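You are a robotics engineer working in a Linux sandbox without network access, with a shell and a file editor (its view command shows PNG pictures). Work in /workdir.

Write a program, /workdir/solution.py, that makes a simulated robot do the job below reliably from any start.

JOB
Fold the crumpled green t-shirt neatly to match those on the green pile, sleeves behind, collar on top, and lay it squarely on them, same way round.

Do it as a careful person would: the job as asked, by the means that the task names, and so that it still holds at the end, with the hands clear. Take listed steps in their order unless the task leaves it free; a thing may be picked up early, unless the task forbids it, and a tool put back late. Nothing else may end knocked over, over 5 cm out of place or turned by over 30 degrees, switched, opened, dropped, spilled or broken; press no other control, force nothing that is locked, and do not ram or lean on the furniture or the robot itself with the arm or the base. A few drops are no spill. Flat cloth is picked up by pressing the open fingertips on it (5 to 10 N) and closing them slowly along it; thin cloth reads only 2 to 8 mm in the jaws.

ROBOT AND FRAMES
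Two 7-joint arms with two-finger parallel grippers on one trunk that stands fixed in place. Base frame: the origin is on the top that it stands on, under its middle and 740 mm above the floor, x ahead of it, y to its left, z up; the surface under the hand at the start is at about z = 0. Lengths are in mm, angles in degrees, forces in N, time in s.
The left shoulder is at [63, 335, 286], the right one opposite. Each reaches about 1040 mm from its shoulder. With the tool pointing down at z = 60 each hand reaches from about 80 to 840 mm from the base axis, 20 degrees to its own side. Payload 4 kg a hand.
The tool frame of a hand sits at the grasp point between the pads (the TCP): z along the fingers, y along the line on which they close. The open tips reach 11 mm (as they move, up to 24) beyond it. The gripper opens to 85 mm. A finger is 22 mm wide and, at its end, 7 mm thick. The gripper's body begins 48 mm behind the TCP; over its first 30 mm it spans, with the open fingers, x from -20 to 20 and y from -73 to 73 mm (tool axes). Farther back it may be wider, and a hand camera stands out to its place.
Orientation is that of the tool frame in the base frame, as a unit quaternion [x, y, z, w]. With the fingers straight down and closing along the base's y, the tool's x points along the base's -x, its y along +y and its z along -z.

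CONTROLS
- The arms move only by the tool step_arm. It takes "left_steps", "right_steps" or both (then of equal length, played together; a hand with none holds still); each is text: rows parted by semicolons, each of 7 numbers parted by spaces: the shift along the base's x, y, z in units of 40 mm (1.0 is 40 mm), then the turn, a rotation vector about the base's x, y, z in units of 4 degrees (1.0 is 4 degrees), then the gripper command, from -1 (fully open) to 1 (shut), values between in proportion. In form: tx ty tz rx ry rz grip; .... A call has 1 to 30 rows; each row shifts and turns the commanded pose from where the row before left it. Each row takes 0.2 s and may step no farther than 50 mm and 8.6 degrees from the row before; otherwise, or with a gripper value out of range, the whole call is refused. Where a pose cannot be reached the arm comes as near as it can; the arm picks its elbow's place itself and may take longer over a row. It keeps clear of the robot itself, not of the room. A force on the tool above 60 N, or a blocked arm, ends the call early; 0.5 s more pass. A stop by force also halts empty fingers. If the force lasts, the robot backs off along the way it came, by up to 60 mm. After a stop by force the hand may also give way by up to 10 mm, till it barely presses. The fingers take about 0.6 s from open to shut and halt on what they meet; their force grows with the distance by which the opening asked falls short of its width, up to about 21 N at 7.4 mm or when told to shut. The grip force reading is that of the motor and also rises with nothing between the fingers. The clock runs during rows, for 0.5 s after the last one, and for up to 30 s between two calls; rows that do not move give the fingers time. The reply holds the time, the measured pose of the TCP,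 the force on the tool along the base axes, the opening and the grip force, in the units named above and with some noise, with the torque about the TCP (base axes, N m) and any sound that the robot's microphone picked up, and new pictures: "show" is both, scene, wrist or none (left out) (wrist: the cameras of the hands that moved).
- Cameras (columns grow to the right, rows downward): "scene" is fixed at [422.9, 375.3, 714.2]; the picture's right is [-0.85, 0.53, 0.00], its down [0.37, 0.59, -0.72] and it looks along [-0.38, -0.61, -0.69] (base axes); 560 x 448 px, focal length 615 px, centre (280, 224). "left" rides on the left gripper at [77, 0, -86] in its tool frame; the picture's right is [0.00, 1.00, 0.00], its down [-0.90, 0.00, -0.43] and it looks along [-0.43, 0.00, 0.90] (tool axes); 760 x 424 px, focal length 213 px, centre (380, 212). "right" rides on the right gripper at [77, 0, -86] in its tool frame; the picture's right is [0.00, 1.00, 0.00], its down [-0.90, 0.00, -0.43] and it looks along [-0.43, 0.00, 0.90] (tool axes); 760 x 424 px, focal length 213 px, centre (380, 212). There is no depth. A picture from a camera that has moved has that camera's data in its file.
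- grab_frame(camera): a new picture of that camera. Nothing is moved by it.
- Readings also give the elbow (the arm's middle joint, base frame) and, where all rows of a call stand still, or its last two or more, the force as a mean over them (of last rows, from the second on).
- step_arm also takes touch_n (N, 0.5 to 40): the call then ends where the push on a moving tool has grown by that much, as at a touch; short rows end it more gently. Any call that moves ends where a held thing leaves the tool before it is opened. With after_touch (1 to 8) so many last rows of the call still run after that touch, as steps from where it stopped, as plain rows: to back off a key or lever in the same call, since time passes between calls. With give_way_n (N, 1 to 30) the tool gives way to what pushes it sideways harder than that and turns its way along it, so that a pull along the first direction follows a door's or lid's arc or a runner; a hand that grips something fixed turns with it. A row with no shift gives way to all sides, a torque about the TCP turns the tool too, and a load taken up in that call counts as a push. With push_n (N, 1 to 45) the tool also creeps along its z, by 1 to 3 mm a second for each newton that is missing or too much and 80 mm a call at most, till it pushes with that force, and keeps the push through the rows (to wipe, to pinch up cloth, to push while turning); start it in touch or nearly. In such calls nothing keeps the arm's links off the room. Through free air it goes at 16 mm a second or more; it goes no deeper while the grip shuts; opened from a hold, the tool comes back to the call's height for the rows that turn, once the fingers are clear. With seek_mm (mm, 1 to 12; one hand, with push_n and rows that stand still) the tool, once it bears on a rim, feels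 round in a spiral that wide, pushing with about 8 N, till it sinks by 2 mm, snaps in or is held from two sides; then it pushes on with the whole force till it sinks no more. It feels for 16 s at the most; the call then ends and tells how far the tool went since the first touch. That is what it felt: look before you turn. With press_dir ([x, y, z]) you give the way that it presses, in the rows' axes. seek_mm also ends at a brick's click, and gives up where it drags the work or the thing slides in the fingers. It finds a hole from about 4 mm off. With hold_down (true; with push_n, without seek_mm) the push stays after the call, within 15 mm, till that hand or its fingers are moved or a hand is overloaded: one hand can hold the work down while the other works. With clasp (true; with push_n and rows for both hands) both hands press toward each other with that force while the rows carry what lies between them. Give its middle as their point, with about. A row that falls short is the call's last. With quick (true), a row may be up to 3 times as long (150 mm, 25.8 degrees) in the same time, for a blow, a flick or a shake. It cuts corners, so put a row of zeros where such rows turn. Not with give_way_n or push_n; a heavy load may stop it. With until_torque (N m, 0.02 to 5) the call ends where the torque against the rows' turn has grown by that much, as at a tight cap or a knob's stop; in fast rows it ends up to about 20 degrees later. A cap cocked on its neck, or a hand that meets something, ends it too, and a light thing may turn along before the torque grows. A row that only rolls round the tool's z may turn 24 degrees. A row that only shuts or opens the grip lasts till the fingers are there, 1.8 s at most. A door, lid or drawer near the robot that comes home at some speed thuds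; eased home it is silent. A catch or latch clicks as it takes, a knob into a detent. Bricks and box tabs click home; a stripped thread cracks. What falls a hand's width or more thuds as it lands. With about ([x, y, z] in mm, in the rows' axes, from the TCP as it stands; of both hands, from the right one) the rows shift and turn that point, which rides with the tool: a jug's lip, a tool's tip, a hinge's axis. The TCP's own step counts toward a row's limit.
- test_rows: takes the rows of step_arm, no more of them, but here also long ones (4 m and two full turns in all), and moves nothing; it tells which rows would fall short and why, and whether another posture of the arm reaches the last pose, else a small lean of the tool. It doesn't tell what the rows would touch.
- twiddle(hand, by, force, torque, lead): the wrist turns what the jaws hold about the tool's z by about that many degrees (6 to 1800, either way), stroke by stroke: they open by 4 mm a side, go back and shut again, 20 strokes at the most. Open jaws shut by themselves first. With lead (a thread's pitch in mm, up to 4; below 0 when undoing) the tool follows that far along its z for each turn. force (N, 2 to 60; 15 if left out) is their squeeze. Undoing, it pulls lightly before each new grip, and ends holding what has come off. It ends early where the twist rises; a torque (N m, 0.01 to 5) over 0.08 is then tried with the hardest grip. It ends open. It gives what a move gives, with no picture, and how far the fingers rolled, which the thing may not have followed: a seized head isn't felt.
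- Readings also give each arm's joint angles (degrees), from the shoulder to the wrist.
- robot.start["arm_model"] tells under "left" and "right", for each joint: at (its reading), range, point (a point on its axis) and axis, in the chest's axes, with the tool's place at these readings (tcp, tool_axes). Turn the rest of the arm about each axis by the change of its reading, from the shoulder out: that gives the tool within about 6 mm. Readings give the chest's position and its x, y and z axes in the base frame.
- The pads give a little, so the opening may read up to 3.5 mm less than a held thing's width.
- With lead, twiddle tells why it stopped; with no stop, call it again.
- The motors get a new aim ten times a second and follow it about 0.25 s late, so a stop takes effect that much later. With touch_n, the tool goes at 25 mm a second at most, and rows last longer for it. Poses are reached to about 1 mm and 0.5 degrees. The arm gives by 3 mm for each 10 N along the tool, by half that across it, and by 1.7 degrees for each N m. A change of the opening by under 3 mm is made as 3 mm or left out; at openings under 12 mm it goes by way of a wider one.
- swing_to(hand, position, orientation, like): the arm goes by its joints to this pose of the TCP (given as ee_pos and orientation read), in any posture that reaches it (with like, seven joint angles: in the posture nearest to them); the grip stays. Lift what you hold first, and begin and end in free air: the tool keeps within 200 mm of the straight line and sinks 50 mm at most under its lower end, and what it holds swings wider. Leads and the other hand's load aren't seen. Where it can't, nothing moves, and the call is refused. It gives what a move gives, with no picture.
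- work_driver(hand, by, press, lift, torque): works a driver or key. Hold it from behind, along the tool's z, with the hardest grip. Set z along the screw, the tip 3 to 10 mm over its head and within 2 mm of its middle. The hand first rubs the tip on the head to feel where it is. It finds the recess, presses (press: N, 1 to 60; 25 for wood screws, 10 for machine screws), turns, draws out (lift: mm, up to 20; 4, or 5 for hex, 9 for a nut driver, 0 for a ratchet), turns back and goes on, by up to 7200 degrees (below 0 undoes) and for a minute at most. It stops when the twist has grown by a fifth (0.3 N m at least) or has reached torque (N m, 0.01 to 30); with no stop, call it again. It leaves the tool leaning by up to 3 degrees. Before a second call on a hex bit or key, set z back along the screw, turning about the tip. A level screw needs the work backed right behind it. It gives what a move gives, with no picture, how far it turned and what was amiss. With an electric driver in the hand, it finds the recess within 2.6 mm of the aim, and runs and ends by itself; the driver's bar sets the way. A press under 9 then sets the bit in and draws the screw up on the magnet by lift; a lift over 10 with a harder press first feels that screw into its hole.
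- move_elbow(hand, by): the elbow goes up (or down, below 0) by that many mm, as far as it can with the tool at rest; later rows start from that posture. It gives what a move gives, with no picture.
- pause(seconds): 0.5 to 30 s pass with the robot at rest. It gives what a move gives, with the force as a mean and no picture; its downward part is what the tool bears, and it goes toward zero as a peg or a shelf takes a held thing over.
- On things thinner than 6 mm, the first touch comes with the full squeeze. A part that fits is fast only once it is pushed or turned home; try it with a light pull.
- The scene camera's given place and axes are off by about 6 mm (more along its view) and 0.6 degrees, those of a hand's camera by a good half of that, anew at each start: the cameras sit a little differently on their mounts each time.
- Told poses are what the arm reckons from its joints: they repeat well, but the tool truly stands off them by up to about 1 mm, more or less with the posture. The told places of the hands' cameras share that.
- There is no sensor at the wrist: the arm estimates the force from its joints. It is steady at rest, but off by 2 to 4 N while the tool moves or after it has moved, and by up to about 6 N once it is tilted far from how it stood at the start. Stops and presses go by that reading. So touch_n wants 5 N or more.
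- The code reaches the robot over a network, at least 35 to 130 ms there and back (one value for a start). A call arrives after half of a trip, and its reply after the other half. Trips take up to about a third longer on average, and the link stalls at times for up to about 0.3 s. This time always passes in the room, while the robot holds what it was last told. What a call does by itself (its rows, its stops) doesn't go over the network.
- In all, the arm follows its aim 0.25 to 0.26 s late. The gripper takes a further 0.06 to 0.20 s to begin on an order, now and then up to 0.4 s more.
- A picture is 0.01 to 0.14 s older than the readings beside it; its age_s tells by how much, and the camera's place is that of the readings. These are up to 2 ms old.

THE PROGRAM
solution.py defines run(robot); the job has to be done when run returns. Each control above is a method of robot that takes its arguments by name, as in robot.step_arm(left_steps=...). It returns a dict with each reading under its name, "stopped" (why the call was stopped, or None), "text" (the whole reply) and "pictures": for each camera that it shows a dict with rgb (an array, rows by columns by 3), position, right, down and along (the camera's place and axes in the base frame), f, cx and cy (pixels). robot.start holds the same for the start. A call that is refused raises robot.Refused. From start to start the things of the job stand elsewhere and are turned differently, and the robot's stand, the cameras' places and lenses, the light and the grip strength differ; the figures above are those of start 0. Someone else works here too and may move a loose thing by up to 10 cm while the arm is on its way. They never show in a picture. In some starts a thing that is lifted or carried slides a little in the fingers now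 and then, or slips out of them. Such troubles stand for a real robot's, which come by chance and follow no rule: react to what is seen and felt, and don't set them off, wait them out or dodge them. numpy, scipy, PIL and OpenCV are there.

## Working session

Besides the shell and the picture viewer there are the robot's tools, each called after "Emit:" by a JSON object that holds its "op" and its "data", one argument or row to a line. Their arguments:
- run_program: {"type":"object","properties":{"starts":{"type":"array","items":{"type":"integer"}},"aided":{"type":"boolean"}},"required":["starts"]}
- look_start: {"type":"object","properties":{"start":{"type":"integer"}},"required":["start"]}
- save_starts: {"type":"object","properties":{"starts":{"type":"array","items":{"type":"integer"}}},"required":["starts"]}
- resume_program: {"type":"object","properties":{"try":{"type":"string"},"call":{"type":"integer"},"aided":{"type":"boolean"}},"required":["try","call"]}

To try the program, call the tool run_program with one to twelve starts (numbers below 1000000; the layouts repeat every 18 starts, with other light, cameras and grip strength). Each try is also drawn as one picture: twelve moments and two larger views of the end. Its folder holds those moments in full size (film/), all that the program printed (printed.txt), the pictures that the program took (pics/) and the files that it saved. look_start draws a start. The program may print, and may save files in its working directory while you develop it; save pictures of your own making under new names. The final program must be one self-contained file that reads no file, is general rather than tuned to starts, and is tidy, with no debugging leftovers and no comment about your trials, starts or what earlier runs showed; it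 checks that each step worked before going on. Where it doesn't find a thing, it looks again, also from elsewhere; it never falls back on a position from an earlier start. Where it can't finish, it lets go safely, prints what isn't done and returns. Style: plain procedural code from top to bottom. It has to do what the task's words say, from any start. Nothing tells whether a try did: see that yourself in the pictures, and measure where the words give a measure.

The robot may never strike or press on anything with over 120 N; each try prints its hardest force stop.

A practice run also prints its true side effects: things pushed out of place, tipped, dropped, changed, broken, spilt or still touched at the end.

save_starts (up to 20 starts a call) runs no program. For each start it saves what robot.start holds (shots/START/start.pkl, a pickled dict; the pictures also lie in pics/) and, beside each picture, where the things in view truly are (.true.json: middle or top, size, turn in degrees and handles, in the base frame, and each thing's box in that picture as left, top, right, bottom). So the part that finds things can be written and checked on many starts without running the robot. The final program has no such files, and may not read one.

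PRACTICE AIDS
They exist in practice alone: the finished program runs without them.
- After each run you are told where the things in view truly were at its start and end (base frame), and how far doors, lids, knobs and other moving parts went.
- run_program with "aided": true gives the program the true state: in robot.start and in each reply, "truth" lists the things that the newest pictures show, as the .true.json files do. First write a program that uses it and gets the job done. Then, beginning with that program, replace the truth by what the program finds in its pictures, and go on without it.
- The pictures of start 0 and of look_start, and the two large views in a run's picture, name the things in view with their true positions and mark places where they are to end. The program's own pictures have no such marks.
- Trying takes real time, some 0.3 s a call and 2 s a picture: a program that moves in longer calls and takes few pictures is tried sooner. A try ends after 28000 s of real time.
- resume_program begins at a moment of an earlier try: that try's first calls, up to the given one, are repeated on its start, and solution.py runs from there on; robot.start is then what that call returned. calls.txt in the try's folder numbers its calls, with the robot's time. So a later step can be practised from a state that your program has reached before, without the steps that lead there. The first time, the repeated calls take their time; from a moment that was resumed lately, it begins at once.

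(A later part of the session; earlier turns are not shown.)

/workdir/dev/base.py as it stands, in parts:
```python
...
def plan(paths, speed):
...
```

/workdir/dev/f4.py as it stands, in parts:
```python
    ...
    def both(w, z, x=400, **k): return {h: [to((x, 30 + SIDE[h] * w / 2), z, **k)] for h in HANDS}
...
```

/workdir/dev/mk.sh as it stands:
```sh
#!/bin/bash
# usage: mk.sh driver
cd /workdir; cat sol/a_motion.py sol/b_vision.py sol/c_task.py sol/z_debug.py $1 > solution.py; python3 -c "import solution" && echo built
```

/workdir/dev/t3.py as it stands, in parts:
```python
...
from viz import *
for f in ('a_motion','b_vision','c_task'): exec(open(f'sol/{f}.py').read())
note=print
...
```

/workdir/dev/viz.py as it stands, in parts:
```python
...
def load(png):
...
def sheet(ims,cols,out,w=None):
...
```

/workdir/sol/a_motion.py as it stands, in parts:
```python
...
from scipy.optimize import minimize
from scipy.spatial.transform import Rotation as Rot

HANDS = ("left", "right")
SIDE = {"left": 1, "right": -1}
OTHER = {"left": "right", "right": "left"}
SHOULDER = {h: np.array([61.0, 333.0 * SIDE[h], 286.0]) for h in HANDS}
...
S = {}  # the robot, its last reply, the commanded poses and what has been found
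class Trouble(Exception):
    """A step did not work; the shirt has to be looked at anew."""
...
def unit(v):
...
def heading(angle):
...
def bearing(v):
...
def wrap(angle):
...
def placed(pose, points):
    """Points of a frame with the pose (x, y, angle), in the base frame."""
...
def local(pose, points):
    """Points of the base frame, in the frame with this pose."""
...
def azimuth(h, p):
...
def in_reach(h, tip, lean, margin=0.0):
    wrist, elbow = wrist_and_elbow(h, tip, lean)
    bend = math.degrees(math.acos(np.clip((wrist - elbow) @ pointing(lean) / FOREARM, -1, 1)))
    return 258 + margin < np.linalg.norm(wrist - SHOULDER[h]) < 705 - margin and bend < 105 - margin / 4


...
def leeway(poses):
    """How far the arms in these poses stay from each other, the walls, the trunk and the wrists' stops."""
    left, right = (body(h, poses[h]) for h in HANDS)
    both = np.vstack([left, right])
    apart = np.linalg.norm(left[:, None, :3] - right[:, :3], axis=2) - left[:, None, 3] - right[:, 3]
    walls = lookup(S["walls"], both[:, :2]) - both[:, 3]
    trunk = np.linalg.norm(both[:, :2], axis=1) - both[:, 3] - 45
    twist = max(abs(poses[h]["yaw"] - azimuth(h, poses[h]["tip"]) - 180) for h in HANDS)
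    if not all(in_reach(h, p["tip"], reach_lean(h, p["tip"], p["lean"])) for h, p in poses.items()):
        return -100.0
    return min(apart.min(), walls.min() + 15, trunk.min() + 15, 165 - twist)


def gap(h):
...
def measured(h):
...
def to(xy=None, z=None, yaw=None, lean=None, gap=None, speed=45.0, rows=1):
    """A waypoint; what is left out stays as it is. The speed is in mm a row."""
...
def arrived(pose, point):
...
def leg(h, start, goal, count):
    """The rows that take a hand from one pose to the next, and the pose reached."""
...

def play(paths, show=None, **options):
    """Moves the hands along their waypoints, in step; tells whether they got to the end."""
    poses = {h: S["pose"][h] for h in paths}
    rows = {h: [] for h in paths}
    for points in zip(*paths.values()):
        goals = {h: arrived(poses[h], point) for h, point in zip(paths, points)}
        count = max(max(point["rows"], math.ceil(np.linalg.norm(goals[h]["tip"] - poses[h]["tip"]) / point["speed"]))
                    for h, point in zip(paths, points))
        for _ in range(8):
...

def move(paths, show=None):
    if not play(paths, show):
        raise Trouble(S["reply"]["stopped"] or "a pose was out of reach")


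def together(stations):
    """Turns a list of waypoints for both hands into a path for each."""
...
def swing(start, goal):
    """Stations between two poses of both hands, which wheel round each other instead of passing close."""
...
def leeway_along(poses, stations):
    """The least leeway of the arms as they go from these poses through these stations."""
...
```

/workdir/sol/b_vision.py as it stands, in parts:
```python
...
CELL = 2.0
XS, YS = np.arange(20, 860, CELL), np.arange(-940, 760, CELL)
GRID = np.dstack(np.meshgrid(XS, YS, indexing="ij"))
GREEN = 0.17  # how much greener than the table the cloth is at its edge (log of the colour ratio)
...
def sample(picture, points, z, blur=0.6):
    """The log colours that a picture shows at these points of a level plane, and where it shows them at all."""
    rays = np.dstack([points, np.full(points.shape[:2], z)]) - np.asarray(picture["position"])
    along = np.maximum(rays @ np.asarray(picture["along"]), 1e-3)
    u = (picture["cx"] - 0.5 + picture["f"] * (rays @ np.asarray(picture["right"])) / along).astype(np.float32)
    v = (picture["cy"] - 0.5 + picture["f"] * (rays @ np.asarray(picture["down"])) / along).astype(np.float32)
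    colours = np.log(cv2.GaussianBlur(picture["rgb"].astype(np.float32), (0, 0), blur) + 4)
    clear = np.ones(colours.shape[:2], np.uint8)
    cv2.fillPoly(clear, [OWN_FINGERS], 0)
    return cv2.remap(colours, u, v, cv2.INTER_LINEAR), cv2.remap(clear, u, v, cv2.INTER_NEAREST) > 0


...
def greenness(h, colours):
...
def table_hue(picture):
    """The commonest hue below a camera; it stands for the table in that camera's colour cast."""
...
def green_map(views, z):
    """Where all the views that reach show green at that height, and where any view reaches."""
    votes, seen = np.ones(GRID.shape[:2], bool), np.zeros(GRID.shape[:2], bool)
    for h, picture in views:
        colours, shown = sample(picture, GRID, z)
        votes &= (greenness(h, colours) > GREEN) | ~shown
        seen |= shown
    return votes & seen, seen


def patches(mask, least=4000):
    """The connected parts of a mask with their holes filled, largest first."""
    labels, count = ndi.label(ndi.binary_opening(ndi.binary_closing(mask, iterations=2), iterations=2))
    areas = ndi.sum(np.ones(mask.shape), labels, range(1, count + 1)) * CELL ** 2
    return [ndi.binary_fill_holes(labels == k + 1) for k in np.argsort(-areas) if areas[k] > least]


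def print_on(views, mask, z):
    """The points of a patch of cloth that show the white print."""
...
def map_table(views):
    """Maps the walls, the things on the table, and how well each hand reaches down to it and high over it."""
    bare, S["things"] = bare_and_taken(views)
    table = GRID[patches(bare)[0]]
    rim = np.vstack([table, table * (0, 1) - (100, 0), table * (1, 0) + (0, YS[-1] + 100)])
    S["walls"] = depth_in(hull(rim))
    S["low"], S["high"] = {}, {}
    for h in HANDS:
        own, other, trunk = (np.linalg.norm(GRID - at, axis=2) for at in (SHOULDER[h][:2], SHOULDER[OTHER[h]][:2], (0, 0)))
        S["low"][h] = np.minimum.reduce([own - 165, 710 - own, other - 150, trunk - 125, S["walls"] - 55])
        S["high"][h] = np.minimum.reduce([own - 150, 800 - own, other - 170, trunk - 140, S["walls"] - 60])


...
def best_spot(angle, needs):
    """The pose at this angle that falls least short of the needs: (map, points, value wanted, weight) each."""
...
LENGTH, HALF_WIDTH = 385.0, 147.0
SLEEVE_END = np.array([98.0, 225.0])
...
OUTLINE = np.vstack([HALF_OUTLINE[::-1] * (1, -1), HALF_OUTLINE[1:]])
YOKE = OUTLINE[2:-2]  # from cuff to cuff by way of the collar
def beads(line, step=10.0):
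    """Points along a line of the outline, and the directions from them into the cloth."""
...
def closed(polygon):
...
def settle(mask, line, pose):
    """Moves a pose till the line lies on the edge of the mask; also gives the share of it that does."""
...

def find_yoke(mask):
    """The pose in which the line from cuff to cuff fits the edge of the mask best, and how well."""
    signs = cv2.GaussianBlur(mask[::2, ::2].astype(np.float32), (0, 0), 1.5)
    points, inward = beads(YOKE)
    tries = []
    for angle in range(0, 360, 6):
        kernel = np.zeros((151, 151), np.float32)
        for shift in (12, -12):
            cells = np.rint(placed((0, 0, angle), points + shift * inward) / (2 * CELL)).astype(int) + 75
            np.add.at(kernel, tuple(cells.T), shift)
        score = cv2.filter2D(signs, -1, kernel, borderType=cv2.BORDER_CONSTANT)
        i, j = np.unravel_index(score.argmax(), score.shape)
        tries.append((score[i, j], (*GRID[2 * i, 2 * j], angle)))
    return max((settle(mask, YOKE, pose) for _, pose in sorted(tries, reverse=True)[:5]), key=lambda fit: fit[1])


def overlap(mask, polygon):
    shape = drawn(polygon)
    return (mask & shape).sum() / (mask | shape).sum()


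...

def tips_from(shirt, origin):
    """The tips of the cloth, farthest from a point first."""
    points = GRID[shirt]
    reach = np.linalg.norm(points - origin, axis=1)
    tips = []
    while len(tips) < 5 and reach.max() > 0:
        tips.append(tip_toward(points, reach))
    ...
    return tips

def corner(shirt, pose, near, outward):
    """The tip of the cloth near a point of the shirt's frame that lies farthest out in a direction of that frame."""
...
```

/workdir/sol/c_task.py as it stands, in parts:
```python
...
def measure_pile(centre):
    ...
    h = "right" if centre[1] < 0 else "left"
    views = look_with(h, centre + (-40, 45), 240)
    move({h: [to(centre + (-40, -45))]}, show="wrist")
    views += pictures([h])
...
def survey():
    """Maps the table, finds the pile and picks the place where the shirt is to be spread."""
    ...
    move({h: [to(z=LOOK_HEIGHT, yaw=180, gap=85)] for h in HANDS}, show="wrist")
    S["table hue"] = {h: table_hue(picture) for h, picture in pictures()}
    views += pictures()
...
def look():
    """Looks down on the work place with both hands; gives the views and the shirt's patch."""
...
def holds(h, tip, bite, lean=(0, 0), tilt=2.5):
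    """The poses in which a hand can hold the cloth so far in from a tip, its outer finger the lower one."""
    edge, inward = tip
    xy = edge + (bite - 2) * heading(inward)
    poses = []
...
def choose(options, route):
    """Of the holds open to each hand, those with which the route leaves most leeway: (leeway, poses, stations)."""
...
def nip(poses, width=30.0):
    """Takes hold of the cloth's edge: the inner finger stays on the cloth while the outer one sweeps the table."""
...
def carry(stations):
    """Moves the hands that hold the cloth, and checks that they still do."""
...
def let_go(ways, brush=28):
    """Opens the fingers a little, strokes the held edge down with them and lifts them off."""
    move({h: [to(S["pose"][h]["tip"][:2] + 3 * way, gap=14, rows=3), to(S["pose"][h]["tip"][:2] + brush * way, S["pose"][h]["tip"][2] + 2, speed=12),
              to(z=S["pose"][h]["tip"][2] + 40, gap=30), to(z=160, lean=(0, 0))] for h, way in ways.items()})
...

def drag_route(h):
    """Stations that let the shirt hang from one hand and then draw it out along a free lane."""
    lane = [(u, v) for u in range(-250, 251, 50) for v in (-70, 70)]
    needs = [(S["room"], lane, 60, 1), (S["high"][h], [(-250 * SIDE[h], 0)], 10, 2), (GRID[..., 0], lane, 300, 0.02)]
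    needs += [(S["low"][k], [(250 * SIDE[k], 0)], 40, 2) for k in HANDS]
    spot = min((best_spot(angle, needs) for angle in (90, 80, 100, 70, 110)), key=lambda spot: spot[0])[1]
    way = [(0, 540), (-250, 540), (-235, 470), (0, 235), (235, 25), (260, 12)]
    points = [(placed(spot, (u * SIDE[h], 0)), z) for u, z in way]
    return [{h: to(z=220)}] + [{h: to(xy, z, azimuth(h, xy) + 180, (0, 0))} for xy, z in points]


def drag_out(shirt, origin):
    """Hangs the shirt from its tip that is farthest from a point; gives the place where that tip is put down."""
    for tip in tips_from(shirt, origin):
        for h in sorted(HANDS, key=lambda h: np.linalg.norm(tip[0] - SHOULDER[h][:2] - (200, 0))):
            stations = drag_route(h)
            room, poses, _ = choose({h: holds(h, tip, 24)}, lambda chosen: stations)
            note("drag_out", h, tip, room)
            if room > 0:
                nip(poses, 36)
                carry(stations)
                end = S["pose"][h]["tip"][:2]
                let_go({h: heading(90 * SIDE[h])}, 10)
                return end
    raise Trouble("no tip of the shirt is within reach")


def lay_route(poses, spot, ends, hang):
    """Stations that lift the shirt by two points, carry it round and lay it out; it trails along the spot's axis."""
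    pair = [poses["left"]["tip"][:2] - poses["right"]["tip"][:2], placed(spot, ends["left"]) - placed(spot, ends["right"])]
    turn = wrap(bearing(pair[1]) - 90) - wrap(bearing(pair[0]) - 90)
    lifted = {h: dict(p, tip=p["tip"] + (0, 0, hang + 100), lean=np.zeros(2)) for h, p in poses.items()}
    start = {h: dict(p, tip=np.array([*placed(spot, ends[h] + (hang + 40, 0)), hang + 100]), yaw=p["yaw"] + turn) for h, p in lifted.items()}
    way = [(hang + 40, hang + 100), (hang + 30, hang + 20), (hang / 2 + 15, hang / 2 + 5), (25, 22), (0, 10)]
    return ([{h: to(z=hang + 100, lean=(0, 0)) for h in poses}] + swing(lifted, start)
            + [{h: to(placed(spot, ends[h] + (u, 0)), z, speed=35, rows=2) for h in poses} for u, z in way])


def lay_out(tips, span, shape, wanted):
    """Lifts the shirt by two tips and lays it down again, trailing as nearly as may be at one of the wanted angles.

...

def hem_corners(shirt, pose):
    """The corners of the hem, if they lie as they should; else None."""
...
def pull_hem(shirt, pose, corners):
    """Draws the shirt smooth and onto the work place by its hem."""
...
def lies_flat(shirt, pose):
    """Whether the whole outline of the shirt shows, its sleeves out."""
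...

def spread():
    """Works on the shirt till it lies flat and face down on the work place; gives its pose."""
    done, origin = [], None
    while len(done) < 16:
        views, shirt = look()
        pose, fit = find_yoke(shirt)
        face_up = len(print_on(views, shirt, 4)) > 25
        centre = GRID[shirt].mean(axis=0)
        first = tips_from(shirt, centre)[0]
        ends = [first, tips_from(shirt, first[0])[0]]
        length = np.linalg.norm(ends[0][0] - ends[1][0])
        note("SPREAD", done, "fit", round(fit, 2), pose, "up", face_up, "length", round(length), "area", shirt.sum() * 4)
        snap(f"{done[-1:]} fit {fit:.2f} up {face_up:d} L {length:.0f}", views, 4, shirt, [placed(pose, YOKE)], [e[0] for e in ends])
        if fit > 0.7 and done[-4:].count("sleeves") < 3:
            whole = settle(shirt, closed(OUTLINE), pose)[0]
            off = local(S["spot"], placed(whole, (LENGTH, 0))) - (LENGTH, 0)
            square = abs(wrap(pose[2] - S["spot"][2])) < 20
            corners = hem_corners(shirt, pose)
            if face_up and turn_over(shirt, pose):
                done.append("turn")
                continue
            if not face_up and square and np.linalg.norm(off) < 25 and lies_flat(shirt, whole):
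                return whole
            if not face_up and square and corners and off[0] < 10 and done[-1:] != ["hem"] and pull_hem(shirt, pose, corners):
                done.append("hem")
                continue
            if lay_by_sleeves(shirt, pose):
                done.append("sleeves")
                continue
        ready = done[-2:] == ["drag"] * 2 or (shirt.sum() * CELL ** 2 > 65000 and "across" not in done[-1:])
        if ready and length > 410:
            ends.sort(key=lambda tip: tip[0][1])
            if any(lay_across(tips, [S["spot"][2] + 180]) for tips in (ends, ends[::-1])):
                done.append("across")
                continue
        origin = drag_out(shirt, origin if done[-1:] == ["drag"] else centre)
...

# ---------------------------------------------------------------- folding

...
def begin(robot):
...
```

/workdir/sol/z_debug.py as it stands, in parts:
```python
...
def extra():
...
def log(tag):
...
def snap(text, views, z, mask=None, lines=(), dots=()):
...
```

View /workdir/v/a.png

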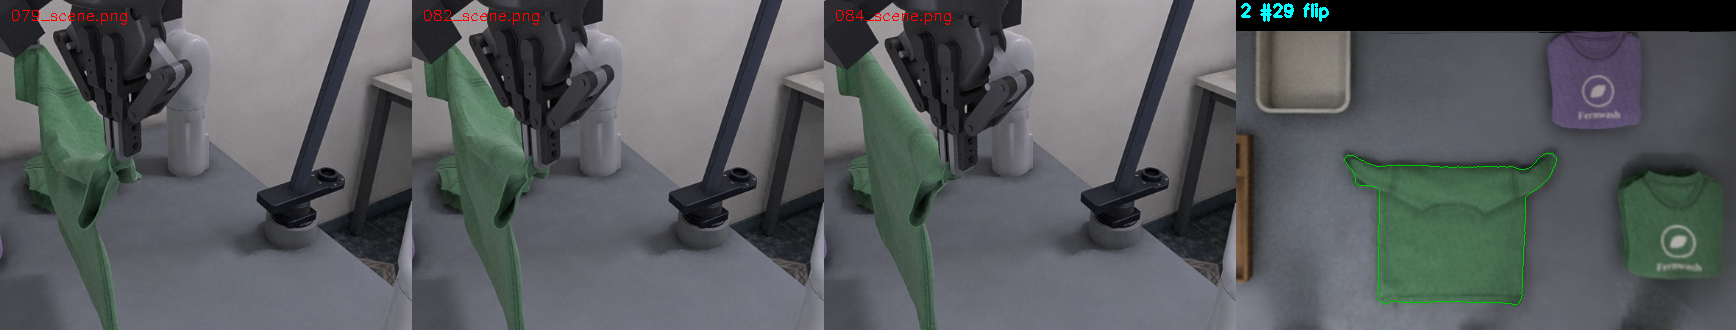

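```bash
cd /workdir; python3 - <<'E'
s=open('sol/a_motion.py').read()
s=s.replace('''    return 258 + margin < np.linalg.norm(wrist - SHOULDER[h]) < 705 - margin and bend < 105 - margin / 4
''','''    tipped_back = (SHOULDER[h] - elbow)[:2] @ unit((wrist - SHOULDER[h])[:2])
    return 258 + margin < np.linalg.norm(wrist - SHOULDER[h]) < 705 - margin and bend < 105 - margin / 4 and tipped_back < 35
''')
s=s.replace('''    trunk = np.linalg.norm(both[:, :2], axis=1) - both[:, 3] - 45
''','''    trunk = np.linalg.norm(both[:, :2], axis=1) - both[:, 3] - 45
    own = min(np.linalg.norm(arm[:8, None, :3] - arm[-6:, :3], axis=2).min() for arm in (left, right)) - 85
''')
s=s.replace("trunk.min() + 15, 165 - twist)","trunk.min() + 15, own, 165 - twist)")
a=s.index("def play(paths"); b=s.index("def move(paths")
s=s[:a]+'''def as_steps(rows):
    return {h + "_steps": "; ".join(" ".join(f"{x:.5f}" for x in row) for row in part) for h, part in rows.items()}


def play(paths, show=None, **options):
    """Moves the hands along their waypoints, in step; tells whether they got to the end."""
    poses = {h: S["pose"][h] for h in paths}
    rows = {h: [] for h in paths}
    for points in zip(*paths.values()):
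        goals = {h: arrived(poses[h], point) for h, point in zip(paths, points)}
        count = max(max(point["rows"], math.ceil(np.linalg.norm(goals[h]["tip"] - poses[h]["tip"]) / point["speed"]))
                    for h, point in zip(paths, points))
        for _ in range(8):
            legs = {h: leg(h, poses[h], goals[h], count) for h in paths}
            worst = max(max(np.linalg.norm(r[:3]) / 1.24, np.linalg.norm(r[3:6]) / 2.12) for part, _ in legs.values() for r in part)
            if worst <= 1:
                break
            count = math.ceil(count * min(worst, 2))
        for h in paths:
            rows[h] += list(legs[h][0])
            poses[h] = legs[h][1]
    total = len(rows[h])
    for first in range(0, total, 30):
        if show and first + 30 >= total:
            options["show"] = show
        S["reply"] = S["robot"].step_arm(**as_steps({h: rows[h][first:first + 30] for h in paths}), **options)
        log("call")
        if S["reply"]["stopped"] or "out of reach" in S["reply"]["text"]:
            note("SHORT", {h: np.round(poses[h]["tip"]) for h in paths}, extra())
            for h in paths:
                S["pose"][h] = dict(measured(h), gap=S["pose"][h]["gap"])
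            return False
    S["pose"].update(poses)
    return True


def passable(stations):
    """Asks the robot whether it can follow these stations from where it is."""
    rows = {}
    for h, path in together(stations).items():
        rows[h], pose = [], S["pose"][h]
        for point in path:
            part, pose = leg(h, pose, arrived(pose, point), max(1, 30 // len(path)))
            rows[h] += list(part)
    text = S["robot"].test_rows(**as_steps(rows))["text"]
    note("   test_rows", text[:200])
    return "fall short" not in text


'''+s[b:]
open('sol/a_motion.py','w').write(s)

s=open('sol/b_vision.py').read()
s=s.replace('''trunk - 125, S["walls"] - 55])''','''trunk - 125, S["walls"] - 55, GRID[..., 0] - 140])''')
s=s.replace('''trunk - 140, S["walls"] - 60])''','''trunk - 140, S["walls"] - 60, GRID[..., 0] - 115])''')
a=s.index("def find_yoke("); b=s.index("def overlap(")
s=s[:a]+'''def find_line(mask, line):
    """The pose in which a line of the outline fits the edge of the mask best, and how well."""
    signs = cv2.GaussianBlur(mask[::2, ::2].astype(np.float32), (0, 0), 1.5)
    points, inward = beads(line)
    middle = points.mean(axis=0)
    tries = []
    for angle in range(0, 360, 6):
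        kernel = np.zeros((151, 151), np.float32)
        for shift in (12, -12):
            cells = np.rint(placed((0, 0, angle), points - middle + shift * inward) / (2 * CELL)).astype(int) + 75
            np.add.at(kernel, tuple(cells.T), shift)
        score = cv2.filter2D(signs, -1, kernel, borderType=cv2.BORDER_CONSTANT)
        i, j = np.unravel_index(score.argmax(), score.shape)
        tries.append((score[i, j], (*placed((*GRID[2 * i, 2 * j], angle), -middle), angle)))
    return max((settle(mask, line, pose) for _, pose in sorted(tries, reverse=True)[:5]), key=lambda fit: fit[1])


def find_shirt(mask):
    """The shirt's pose, if the line of its shoulders or most of its body shows; else None."""
    pose, fit = find_line(mask, YOKE)
    wholes = [find_line(mask, closed(OUTLINE))[0], settle(mask, closed(OUTLINE), pose)[0]]
    whole = max(wholes, key=lambda p: overlap(mask, placed(p, OUTLINE)))
    share = overlap(mask, placed(whole, OUTLINE))
    note("   find_shirt yoke", round(fit, 2), pose, "whole", round(share, 2), whole)
    return pose if fit > 0.84 else whole if share > 0.76 else None


'''+s[b:]
a=s.index("def tips_from("); b=s.index("def corner(")
s=s[:a]+'''def tips_of(shirt):
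    """The tips of the cloth: each with the bearing into the cloth, and with how much blunter it is than a square corner."""
    points, rim = GRID[shirt], GRID[shirt & ~ndi.binary_erosion(shirt)]
    near = cdist(rim, points) < 45
    share = near.sum(axis=1) * CELL ** 2 / (math.pi * 45 ** 2)
    tips = []
    while share.min() < 0.45:
        k = share.argmin()
        inward = bearing(points[near[k]].mean(axis=0) - rim[k])
        tips.append((rim[k] - heading(inward), inward, max(0, share[k] - 0.28)))
        share[np.linalg.norm(rim - rim[k], axis=1) < 60] = 1
    return tips


'''+s[b:]
open('sol/b_vision.py','w').write(s)
s=open('sol/a_motion.py').read()
s=s.replace("from scipy.spatial.transform","from scipy.spatial.distance import cdist\nfrom scipy.spatial.transform")
open('sol/a_motion.py','w').write(s)

s=open('sol/c_task.py').read()
s=s.replace("    edge, inward = tip\n","    edge, inward = tip[:2]\n")
s=s.replace("centre + (-40, 45), 240)","centre + (10, 45), 290)").replace("to(centre + (-40, -45))","to(centre + (10, -45))")
s=s.replace('''    move({h: [to(S["pose"][h]["tip"][:2] + 3 * way,''','''    S["let go"] = [(S["pose"][h]["tip"][:2], gap(h)) for h in ways]
    move({h: [to(S["pose"][h]["tip"][:2] + 3 * way,''')
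a=s.index("def drag_route("); b=s.index("def hem_corners(")
s=s[:a]+'''def drag_route(h):
    """Stations that let the shirt hang from one hand and then draw it out along a free lane."""
    lane = [(u, v) for u in range(-250, 251, 50) for v in (-70, 70)]
    needs = [(S["room"], lane, 60, 1), (S["high"][h], [(-300 * SIDE[h], 0)], -30, 1), (GRID[..., 0], lane, 300, 0.02)]
    needs += [(S["low"][k], [(250 * SIDE[k], 0)], 40, 2) for k in HANDS]
    spot = min((best_spot(angle, needs) for angle in (90, 80, 100, 70, 110)), key=lambda spot: spot[0])[1]
    way = [(0, 540), (-300, 540), (-295, 465), (-170, 395), (30, 210), (235, 25), (260, 12)]
    points = [(placed(spot, (u * SIDE[h], 0)), z) for u, z in way]
    return [{h: to(z=220)}] + [{h: to(xy, z, azimuth(h, xy) + 180, (0, 0))} for xy, z in points]


def drag_out(tips, origin):
    """Hangs the shirt from a sharp tip far from a point, and draws it out on the table."""
    for tip in sorted(tips, key=lambda tip: 250 * tip[2] - np.linalg.norm(tip[0] - origin)):
        for h in sorted(HANDS, key=lambda h: np.linalg.norm(tip[0] - SHOULDER[h][:2] - (200, 0))):
            stations = drag_route(h)
            room, poses, _ = choose({h: holds(h, tip, 22)}, lambda chosen: stations)
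            note("drag_out", h, tip, room)
            if room > 10:
                nip(poses, 32)
                carry(stations)
                let_go({h: heading(90 * SIDE[h])}, 15)
                return
    raise Trouble("no tip of the shirt is within reach")


def lay_spots(first, span, shape, wanted):
    """Where the shirt could be laid from two hands, best first: (cost, pose, the hands' places in that frame).

    The shape is that of the cloth as it will lie, trailing along the pose's axis; the first hand is on its left.
    """
    ends = {first: np.array([0, span / 2]), OTHER[first]: np.array([0, -span / 2])}
    travel_length = min(shape[:, 0].max() + 20 + shape[:, 0].min() / 3, 400)
    needs = [(S["room"], beads(closed(shape), 40)[0], 30, 1), (S["room"], [(0, span / 2 + 10), (0, -span / 2 - 10)], 50, 4)]
    needs += [(S["low"][h], [ends[h]], 20, 2) for h in HANDS] + [(S["high"][h], [ends[h] + (travel_length, 0)], 15, 2) for h in HANDS]
    spots = []
    for turn in range(-105, 106, 15):
        angle = S["spot"][2] + turn + (0 if first == "left" else 180)
        cost, spot = best_spot(angle, needs)
        if cost < 80:
            spots.append((cost + 0.3 * abs(wrap(angle - wanted)), spot, ends))
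    return sorted(spots, key=lambda spot: spot[0])


def lay_route(poses, spot, ends, shape):
    """Stations that lift the shirt, carry it round and lay it out; what stands out ahead of the hands is set straight down."""
    hang, ahead = shape[:, 0].max(), -shape[:, 0].min()
    run = min(hang + 20 - ahead / 3, 400)
    pair = [poses["left"]["tip"][:2] - poses["right"]["tip"][:2], placed(spot, ends["left"]) - placed(spot, ends["right"])]
    turn = wrap(bearing(pair[1]) - 90) - wrap(bearing(pair[0]) - 90)
    lifted = {h: dict(p, tip=np.array([*p["tip"][:2], hang + 115]), lean=np.zeros(2)) for h, p in poses.items()}
    way = [(run, hang + 115), (run, hang + 35), (run / 2, (hang + ahead) / 2 + 12), (20, ahead + 22), (0, ahead / 2 + 14), (0, 10)]
    stations = []
    for u, z in way:
        stations.append({})
        for h, p in poses.items():
            xy = placed(spot, ends[h] + (u, 0))
            yaw = np.clip(p["yaw"] + turn, azimuth(h, xy) + 45, azimuth(h, xy) + 315)
            stations[-1][h] = to(xy, z, yaw, (0, 0), speed=35, rows=2)
    start = {h: arrived(lifted[h], stations[0][h]) for h in HANDS}
    return [{h: to(z=hang + 115, lean=(0, 0)) for h in HANDS}] + swing(lifted, start) + stations


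def draw_taut():
    """Lifts the shirt and moves the hands apart till it pulls; gives their distance with the cloth just taut."""
    carry([{h: to(z=330, lean=(0, 0)) for h in HANDS}])
    left, right = (S["pose"][h]["tip"][:2] for h in HANDS)
    span = np.linalg.norm(left - right)

    def apart(width, speed):
        return [{h: to((left + right) / 2 + SIDE[h] * width / 2 * unit(left - right), speed=speed) for h in HANDS}]

    widths = [w for w in range(500, int(span), -20) if leeway_along(S["pose"], apart(w, 5)) > 10]
    if widths:
        play(together(apart(widths[0], 5)), touch_n=5)
        span = max(span, 0.88 * np.linalg.norm(S["pose"]["left"]["tip"] - S["pose"]["right"]["tip"]))
        carry(apart(span, 30))
    return span


def hanging_shape(span):
    """Roughly how the shirt will lie when two unknown points that far apart are held."""
    hang, half = (290, 130) if span > 350 else (390, 190)
    return np.array([(0, span / 2 + 20), (hang, half), (hang, -half), (0, -span / 2 - 20)])


def lay_out(tips, wanted, span=None, shape=None):
    """Lifts the shirt by two tips and lays it down, trailing at the wanted angle if it can; tells whether it did.

    The first tip ends on the left of the trailing cloth. Without a span, the hands feel for it.
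    """
    guess = span or np.linalg.norm(tips[0][0] - tips[1][0]) - 35
    plans = []
    for first in HANDS:
        taken = {first: tips[0], OTHER[first]: tips[1]}
        options = {h: holds(h, taken[h], 22) for h in HANDS}
        if abs(wrap(bearing(taken["left"][0] - taken["right"][0]) - 90)) < 120 and choose(options, lambda chosen: [])[0] > 10:
            form = hanging_shape(guess) if shape is None else shape
            for cost, spot, ends in lay_spots(first, guess, form, wanted):
                room, poses, _ = choose(options, lambda chosen: lay_route(chosen, spot, ends, form))
                note("   lay_out", first, spot, round(cost), round(room))
                if room > 10:
                    plans.append((cost, first, poses))
                    break
    if not plans:
        return False
    _, first, poses = min(plans, key=lambda plan: plan[0])
    nip(poses, 32)
    span = span or draw_taut()
    form = hanging_shape(span) if shape is None else shape
    for cost, spot, ends in lay_spots(first, span, form, wanted):
        stations = lay_route(S["pose"], spot, ends, form)
        if leeway_along(S["pose"], stations) > 5 and passable(stations):
            note("lay_out", first, spot, round(cost), "span", round(guess), round(span), [gap(h) for h in HANDS])
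            carry(stations)
            let_go({h: unit(S["pose"][h]["tip"] - S["pose"][OTHER[h]]["tip"])[:2] for h in HANDS}, 18)
            return True
    raise Trouble("there is no way to lay the shirt down")


def open_up(tips):
    """Lays the shirt out by two sharp tips far apart, avoiding what was just held: a thick wad, or the same two."""
    def worth(pair):
        held = [[thick for at, thick in S["let go"] if np.linalg.norm(tip[0] - at) < 60] for tip in pair]
        again = len(S["let go"]) == 2 and all(held)
        wads = sum(thick > 3.05 for found in held for thick in found) * (len(S["let go"]) == 2)
        return np.linalg.norm(pair[0][0] - pair[1][0]) - 400 * (pair[0][2] + pair[1][2]) - 170 * wads - 250 * again

    pairs = [pair for pair in itertools.combinations(tips, 2) if np.linalg.norm(pair[0][0] - pair[1][0]) > 230]
    for pair in sorted(pairs, key=worth, reverse=True)[:3]:
        pair = sorted(pair, key=lambda tip: tip[0][1])
        if any(lay_out(order, S["spot"][2] + 180) for order in (pair, pair[::-1])):
            return True
    return False


def sleeve_ends(shirt, pose):
    return [corner(shirt, pose, SLEEVE_END * (1, side), (-0.15, side)) for side in (1, -1)]


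def lay_by_sleeves(shirt, pose):
    tips = sleeve_ends(shirt, pose)
    span = min(np.linalg.norm(tips[0][0] - tips[1][0]) - 10, 2 * SLEEVE_END[1] - 35)
    return lay_out(tips, S["spot"][2], span, OUTLINE - (SLEEVE_END[0], 0))


def turn_over(shirt, pose, tips):
    """Takes a sleeve and the far corner of the hem, and lays the shirt down on the side that was up."""
    options = []
    for side, sleeve in zip((1, -1), sleeve_ends(shirt, pose)):
        for tip in tips:
            if np.linalg.norm(local(pose, tip[0]) - (LENGTH, -side * HALF_WIDTH)) < 90:
                options.append((np.linalg.norm(tip[0] - sleeve[0]), [sleeve, tip][::-side], side))
    return any(lay_out(pair, S["spot"][2] + 180 - 38 * side, min(length - 20, 435))
               for length, pair, side in sorted(options, key=lambda option: -option[0]))


'''+s[b:]
a=s.index("def spread("); b=s.index("# ---------------------------------------------------------------- folding")
s=s[:a]+'''def spread():
    """Works on the shirt till it lies flat and face down on the work place; gives its pose."""
    done, S["let go"] = [], []
    while len(done) < 14:
        views, shirt = look()
        pose, tips = find_shirt(shirt), tips_of(shirt)
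        face_up = len(print_on(views, shirt, 4)) > 25
        note("SPREAD", done[-1:], pose, "up", face_up, "area", shirt.sum() * 4, [g for _, g in S["let go"]])
        snap(f"{done[-1:]} up {face_up:d} A {shirt.sum() * .004:.0f}", views, 4, None, [] if pose is None else [placed(pose, closed(OUTLINE))], [e[0] for e in tips])
        if pose is not None and done[-4:].count("sleeves") < 3:
            whole = settle(shirt, closed(OUTLINE), pose)[0]
            off = local(S["spot"], placed(whole, (LENGTH, 0))) - (LENGTH, 0)
            square = not face_up and abs(wrap(pose[2] - S["spot"][2])) < 20
            corners = hem_corners(shirt, pose)
            if square and np.linalg.norm(off) < 25 and lies_flat(shirt, whole):
                return whole
            if square and corners and done[-1:] == ["sleeves"] and pull_hem(shirt, pose, corners):
                done.append("hem")
                continue
            if face_up and turn_over(shirt, pose, tips):
                done.append("turn")
                continue
            if lay_by_sleeves(shirt, pose):
                done.append("sleeves")
                continue
        wide = shirt.sum() * CELL ** 2 > 52000 and done[-3:] != ["open"] * 3 and done[-1:] != ["drag"]
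        if (wide or done[-2:] == ["drag"] * 2) and open_up(tips):
            done.append("open")
            continue
        drag_out(tips, S["let go"][0][0] if done[-1:] == ["drag"] else GRID[shirt].mean(axis=0))
        done.append("drag")
    raise Trouble("the shirt could not be spread")


'''+s[b:]
open('sol/c_task.py','w').write(s)
E
cat > dev/t4.py <<'E'
import sys; sys.path.insert(0,'dev')
from viz import *
for f in ('a_motion','b_vision','c_task'): exec(open(f'sol/{f}.py').read())
note=print
import time
ims=[]
for r in sys.argv[1:]:
    fs=sorted(glob.glob(f'runs/{r}/pics/*_left.png'))
    S['table hue']={h:table_hue(load(fs[1].replace('left',h))) for h in HANDS}
    for f in fs[3:]:
        views=[(h,load(f.replace('left',h))) for h in HANDS]
        g,_=green_map(views,4); c=(views[0][1]['position']+views[1][1]['position'])[:2]/2
        P=patches(g,6000)
        if not P: continue
        m=min(P,key=lambda p: abs(GRID[p].mean(0)[1]-c[1]))
        t=time.time(); pose=find_shirt(m); tips=tips_of(m); print(f[5:],pose is not None,round(time.time()-t,1))
        im=np.zeros(GRID.shape[:2]+(3,),np.uint8); im[m]=(0,140,0)
        px=lambda P: np.rint((np.asarray(P)-GRID[0,0])[...,::-1]/CELL).astype(np.int32)
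        if pose is not None: cv2.polylines(im,[px(placed(pose,OUTLINE))],True,(0,0,255))
        for p,a,b in tips:
            cv2.line(im,tuple(map(int,px(p))),tuple(map(int,px(p+30*heading(a)))),(0,255,255) if b<.05 else (255,0,255),2)
        j=int((c[1]-YS[0])/2); ims.append(im[20:330,j-190:j+190][::-1,::-1].copy())
sheet(ims,7,'v/a.png',1600)
E
python3 dev/t4.py 024_start0 024_start14 024_start4 | grep -v png
```

```text
   find_shirt yoke 0.32 [360.37186984 -89.89840405 217.92547395] whole 0.23 [361.25345013 -89.49756491 216.65953231]
   find_shirt yoke 0.66 [438.82118793 -58.91739444 183.90562909] whole 0.42 [442.74913344 -38.26794882 187.37757865]
   find_shirt yoke 0.59 [419.48544435  50.5741534  171.76365821] whole 0.34 [275.90202257 252.68917883 264.58228754]
   find_shirt yoke 0.51 [264.68527042   1.63294647  22.63490745] whole 0.45 [589.00267893 -57.3836648  147.75916078]
   find_shirt yoke 0.56 [248.19258538 -39.1081089   -1.55724557] whole 0.3 [247.21342705 -40.39673945  -1.30084039]
   find_shirt yoke 0.54 [426.15400257  47.55965133 172.72177254] whole 0.37 [ 295.86476214 -118.96325913   99.00197576]
   find_shirt yoke 0.57 [481.69589258  22.2221593  193.91195505] whole 0.84 [ 5.29303574e+02 -6.09197597e-02  1.79547783e+02]
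   find_shirt yoke 0.93 [457.58208226 -38.15709417 181.52820816] whole 0.47 [459.77448083 -35.98731397 182.15368709][ WARN:0@6.851] global loadsave.cpp:275 findDecoder imread_('runs/024_start0/pics/093_right.png'): can't open/read file: check file path/integrity
Traceback (most recent call last):
  File "/workdir/dev/t4.py", line 11, in <module>
    views=[(h,load(f.replace('left',h))) for h in HANDS]
              ~~~~^^^^^^^^^^^^^^^^^^^^^
  File "/workdir/dev/viz.py", line 5, in load
    p['rgb']=cv2.imread(png)[:,:,::-1].copy(); return p
             ~~~~~~~~~~~~~~~^^^^^^^^^^
TypeError: 'NoneType' object is not subscriptable
```

View /workdir/v/a.png

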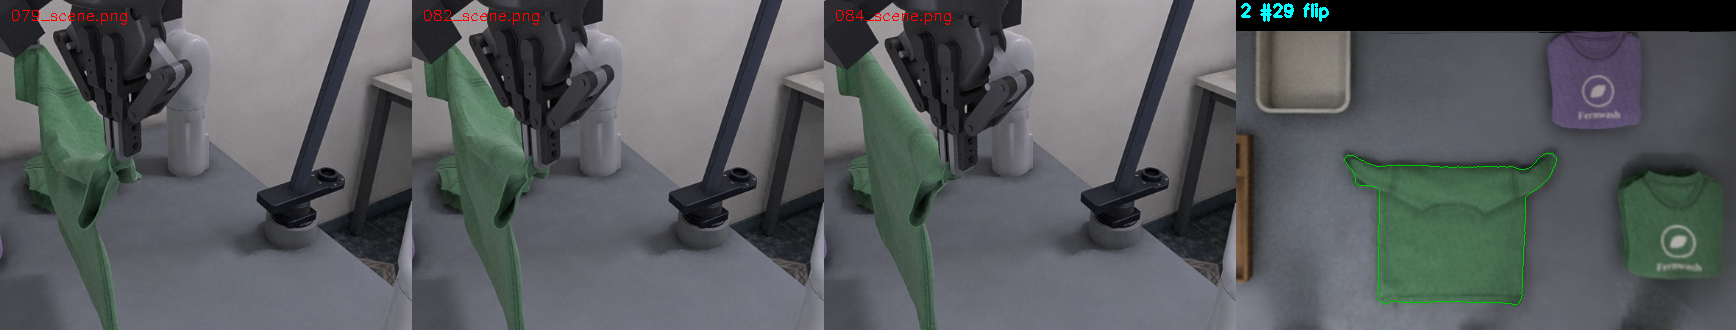

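```bash
cd /workdir; python3 - <<'E'
s=open('sol/c_task.py').read()
s=s.replace("[sleeve, tip][::-side]","[sleeve, tip][::side]")
s=s.replace("def lay_by_sleeves(shirt, pose):","def lay_by_sleeves(shirt, pose, wanted):").replace('''lay_out(tips, S["spot"][2], span, OUTLINE''','''lay_out(tips, wanted, span, OUTLINE''')
s=s.replace("if lay_by_sleeves(shirt, pose):",'''if lay_by_sleeves(shirt, pose, S["spot"][2] + 180 * face_up):''')
s=s.replace('''    travel_length = min(shape[:, 0].max() + 20 + shape[:, 0].min() / 3, 400)
''','''    run = lay_run(shape)
''').replace("(travel_length, 0)","(run, 0)")
s=s.replace('''    hang, ahead = shape[:, 0].max(), -shape[:, 0].min()
    run = min(hang + 20 - ahead / 3, 400)
''','''    hang, ahead, run = shape[:, 0].max(), -shape[:, 0].min(), lay_run(shape)
''')
s=s.replace('''def lay_spots(''','''def lay_run(shape):
    """How far the hands go as they lay down cloth of this shape."""
    return min(shape[:, 0].max() + 25 + shape[:, 0].min() / 4, 400)


def lay_spots(''')
open('sol/c_task.py','w').write(s)
E
sed -i "s/    for f in fs\[3:\]:/    for f in [f for f in fs[3:] if os.path.exists(f.replace('left','right'))]:/; s/^note=print/note=lambda *a: print(a[1],a[4],end=' | ')/" dev/t4.py; python3 dev/t4.py 024_start0 024_start14 024_start4 | cut -c1-80 | tr '\n' ';'
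```

```text
0.32 0.23 | 024_start0/pics/005_left.png False 0.6;0.66 0.42 | 024_start0/pics/017_left.png False 0.6;0.59 0.34 | 024_start0/pics/028_left.png False 0.6;0.51 0.45 | 024_start0/pics/039_left.png False 0.6;0.56 0.3 | 024_start0/pics/050_left.png False 0.6;0.54 0.37 | 024_start0/pics/061_left.png False 0.6;0.57 0.84 | 024_start0/pics/072_left.png True 0.7;0.93 0.47 | 024_start0/pics/083_left.png True 0.6;0.34 0.23 | 024_start14/pics/005_left.png False 0.6;0.6 0.41 | 024_start14/pics/017_left.png False 0.6;0.49 0.34 | 024_start14/pics/029_left.png False 0.6;0.62 0.31 | 024_start14/pics/040_left.png False 0.6;0.47 0.56 | 024_start14/pics/051_left.png False 0.7;0.53 0.32 | 024_start14/pics/062_left.png False 0.6;0.69 0.45 | 024_start14/pics/073_left.png False 0.7;0.63 0.35 | 024_start14/pics/083_left.png False 0.6;0.65 0.42 | 024_start14/pics/093_left.png False 0.6;0.72 0.38 | 024_start14/pics/103_left.png False 0.7;0.32 0.3 | 024_start4/pics/005_left.png False 0.6;0.51 0.32 | 024_start4/pics/025_left.png False 0.6;0.76 0.42 | 024_start4/pics/037_left.png False 0.7;0.91 0.63 | 024_start4/pics/048_left.png True 0.7;
```

View /workdir/v/a.png

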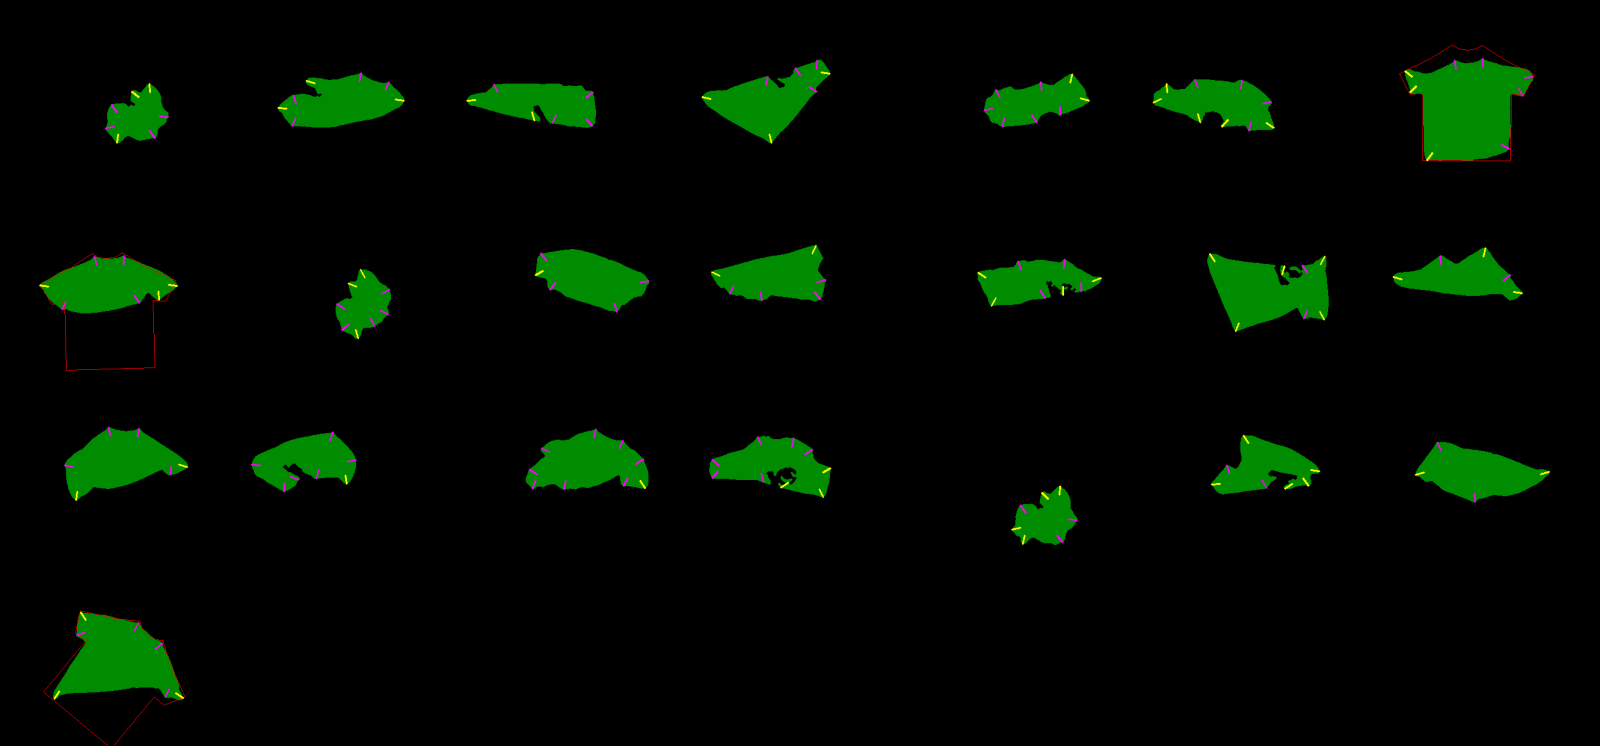

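```bash
cd /workdir; python3 - <<'E'
s=open('sol/b_vision.py').read()
s=s.replace("votes &= (greenness(h, colours) > GREEN) | ~shown","votes &= ndi.binary_closing(shown & (greenness(h, colours) > GREEN), iterations=6) | ~shown")
s=s.replace("ndi.binary_opening(ndi.binary_closing(mask, iterations=2), iterations=2)","ndi.binary_opening(mask, iterations=2)")
s=s.replace("GRID[patches(bare)[0]]","GRID[patches(ndi.binary_closing(bare, iterations=2))[0]]")
open('sol/b_vision.py','w').write(s)
E
cat > dev/f2.py <<'E'
def run(robot):
    begin(robot)
    survey()
    note("spot", S["spot"])
    try:
        pose = spread()
        note("FLAT", pose)
    except Trouble as e:
        note("TROUBLE", e)
E
dev/mk.sh dev/f2.py
```

```text
built
```

Emit:
{"op": "run_program", "data": {
  "starts": [0,4,12,14],
  "aided": true
}}

```text
start 0: the program ran to its end; ended at 181 s after 60 calls; force stops 0; side effects: none; picture: runs/027_start0/film.png
truly, at the start (base frame, mm): green t-shirt middle [295.0, -144.0, 22.0], its own corners (two of the hem, then the upper outer ends) [[233.0, -182.0, 17.0], [240.0, -151.0, 2.0], [294.0, -173.0, 1.0], [255.0, -35.0, 1.0]], the middle of its top edge [331.0, -133.0, 4.0], 23% lying open; folded green t-shirt middle [284.0, -482.0, 51.0], turned -90.0 degrees; folded green t-shirt middle [279.0, -481.0, 30.0], turned -89.0 degrees; folded green t-shirt middle [285.0, -487.0, 10.0], turned -91.0 degrees; folded purple t-shirt middle [554.0, -346.0, 30.0], turned -89.0 degrees; folded purple t-shirt middle [560.0, -352.0, 10.0], turned -91.0 degrees; peg basket middle [575.0, 210.0, 25.0], turned -90.0 degrees
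truly, at the end (base frame, mm): green t-shirt middle [407.0, -54.0, 3.0], its own corners (two of the hem, then the upper outer ends) [[607.0, 82.0, 4.0], [606.0, -204.0, 9.0], [312.0, -271.0, 5.0], [315.0, 171.0, 10.0]], the middle of its top edge [230.0, -50.0, 2.0], 98% lying open; folded purple t-shirt middle [554.0, -346.0, 30.0], turned -89.0 degrees

start 4: the program ran to its end; ended at 154 s after 42 calls; force stops 0; side effects: none; picture: runs/027_start4/film.png
truly, at the start (base frame, mm): green t-shirt middle [207.0, -274.0, 22.0], its own corners (two of the hem, then the upper outer ends) [[143.0, -309.0, 17.0], [152.0, -278.0, 2.0], [205.0, -303.0, 1.0], [174.0, -163.0, 1.0]], the middle of its top edge [245.0, -265.0, 4.0], 23% lying open; folded green t-shirt middle [284.0, -632.0, 51.0], turned -90.0 degrees; folded green t-shirt middle [279.0, -631.0, 30.0], turned -89.0 degrees; folded green t-shirt middle [285.0, -637.0, 10.0], turned -91.0 degrees; folded purple t-shirt middle [554.0, -496.0, 30.0], turned -89.0 degrees; folded purple t-shirt middle [560.0, -502.0, 10.0], turned -91.0 degrees; peg basket middle [575.0, 60.0, 25.0], turned -90.0 degrees
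truly, at the end (base frame, mm): green t-shirt middle [233.0, -279.0, 8.0], its own corners (two of the hem, then the upper outer ends) [[339.0, -261.0, 13.0], [161.0, -53.0, 8.0], [380.0, -164.0, 9.0], [160.0, -509.0, 16.0]], the middle of its top edge [322.0, -385.0, 2.0], 59% lying open; folded green t-shirt middle [284.0, -632.0, 51.0], turned -90.0 degrees; folded green t-shirt middle [279.0, -631.0, 30.0], turned -89.0 degrees; folded green t-shirt middle [285.0, -637.0, 10.0], turned -91.0 degrees; guest tray middle [305.0, 280.0, 13.0], turned -90.0 degrees; guest soap middle [315.0, 492.0, 26.0], turned -94.0 degrees; guest soap middle [225.0, 460.0, 26.0], turned -99.0 degrees; guest soap middle [315.0, 556.0, 26.0], turned -84.0 degrees; folded purple t-shirt middle [558.0, -505.0, 30.0], turned -84.0 degrees; guest soap middle [225.0, 524.0, 26.0], turned -89.0 degrees; folded purple t-shirt middle [563.0, -508.0, 10.0], turned -89.0 degrees; peg basket middle [575.0, 60.0, 25.0], turned -90.0 degrees; guest soap middle [225.0, 588.0, 26.0], turned -79.0 degrees

start 12: the program ran to its end; ended at 143 s after 48 calls; force stops 0; side effects: none; picture: runs/027_start12/film.png
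truly, at the start (base frame, mm): green t-shirt middle [209.0, 19.0, 22.0], its own corners (two of the hem, then the upper outer ends) [[149.0, -22.0, 17.0], [155.0, 10.0, 2.0], [210.0, -10.0, 1.0], [165.0, 127.0, 1.0]], the middle of its top edge [245.0, 31.0, 4.0], 24% lying open; folded purple t-shirt middle [554.0, -146.0, 30.0], turned -89.0 degrees; peg basket middle [575.0, 410.0, 25.0], turned -90.0 degrees; folded purple t-shirt middle [560.0, -152.0, 10.0], turned -91.0 degrees; folded green t-shirt middle [284.0, -282.0, 51.0], turned -90.0 degrees; folded green t-shirt middle [279.0, -281.0, 30.0], turned -89.0 degrees; folded green t-shirt middle [285.0, -287.0, 10.0], turned -91.0 degrees; guest tray middle [305.0, 630.0, 13.0], turned -90.0 degrees
truly, at the end (base frame, mm): green t-shirt middle [421.0, 132.0, 3.0], its own corners (two of the hem, then the upper outer ends) [[614.0, 251.0, 2.0], [620.0, -15.0, 13.0], [318.0, -81.0, 6.0], [337.0, 354.0, 7.0]], the middle of its top edge [246.0, 143.0, 2.0], 95% lying open; folded purple t-shirt middle [554.0, -146.0, 30.0], turned -89.0 degrees

start 14: the program ran to its end; ended at 252 s after 89 calls; force stops 0; side effects: none; picture: runs/027_start14/film.png
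truly, at the start (base frame, mm): green t-shirt middle [300.0, -38.0, 22.0], its own corners (two of the hem, then the upper outer ends) [[262.0, -100.0, 17.0], [254.0, -68.0, 2.0], [313.0, -64.0, 1.0], [216.0, 42.0, 1.0]], the middle of its top edge [328.0, -12.0, 4.0], 23% lying open; folded green t-shirt middle [334.0, -382.0, 51.0], turned -90.0 degrees; folded purple t-shirt middle [604.0, -246.0, 30.0], turned -89.0 degrees; folded green t-shirt middle [329.0, -381.0, 30.0], turned -89.0 degrees; folded purple t-shirt middle [610.0, -252.0, 10.0], turned -91.0 degrees; folded green t-shirt middle [335.0, -387.0, 10.0], turned -91.0 degrees; peg basket middle [625.0, 310.0, 25.0], turned -90.0 degrees; guest tray middle [355.0, 530.0, 13.0], turned -90.0 degrees
truly, at the end (base frame, mm): green t-shirt middle [430.0, 23.0, 3.0], its own corners (two of the hem, then the upper outer ends) [[630.0, 173.0, 4.0], [623.0, -96.0, 8.0], [346.0, -200.0, 13.0], [334.0, 237.0, 6.0]], the middle of its top edge [257.0, 14.0, 2.0], 94% lying open
```

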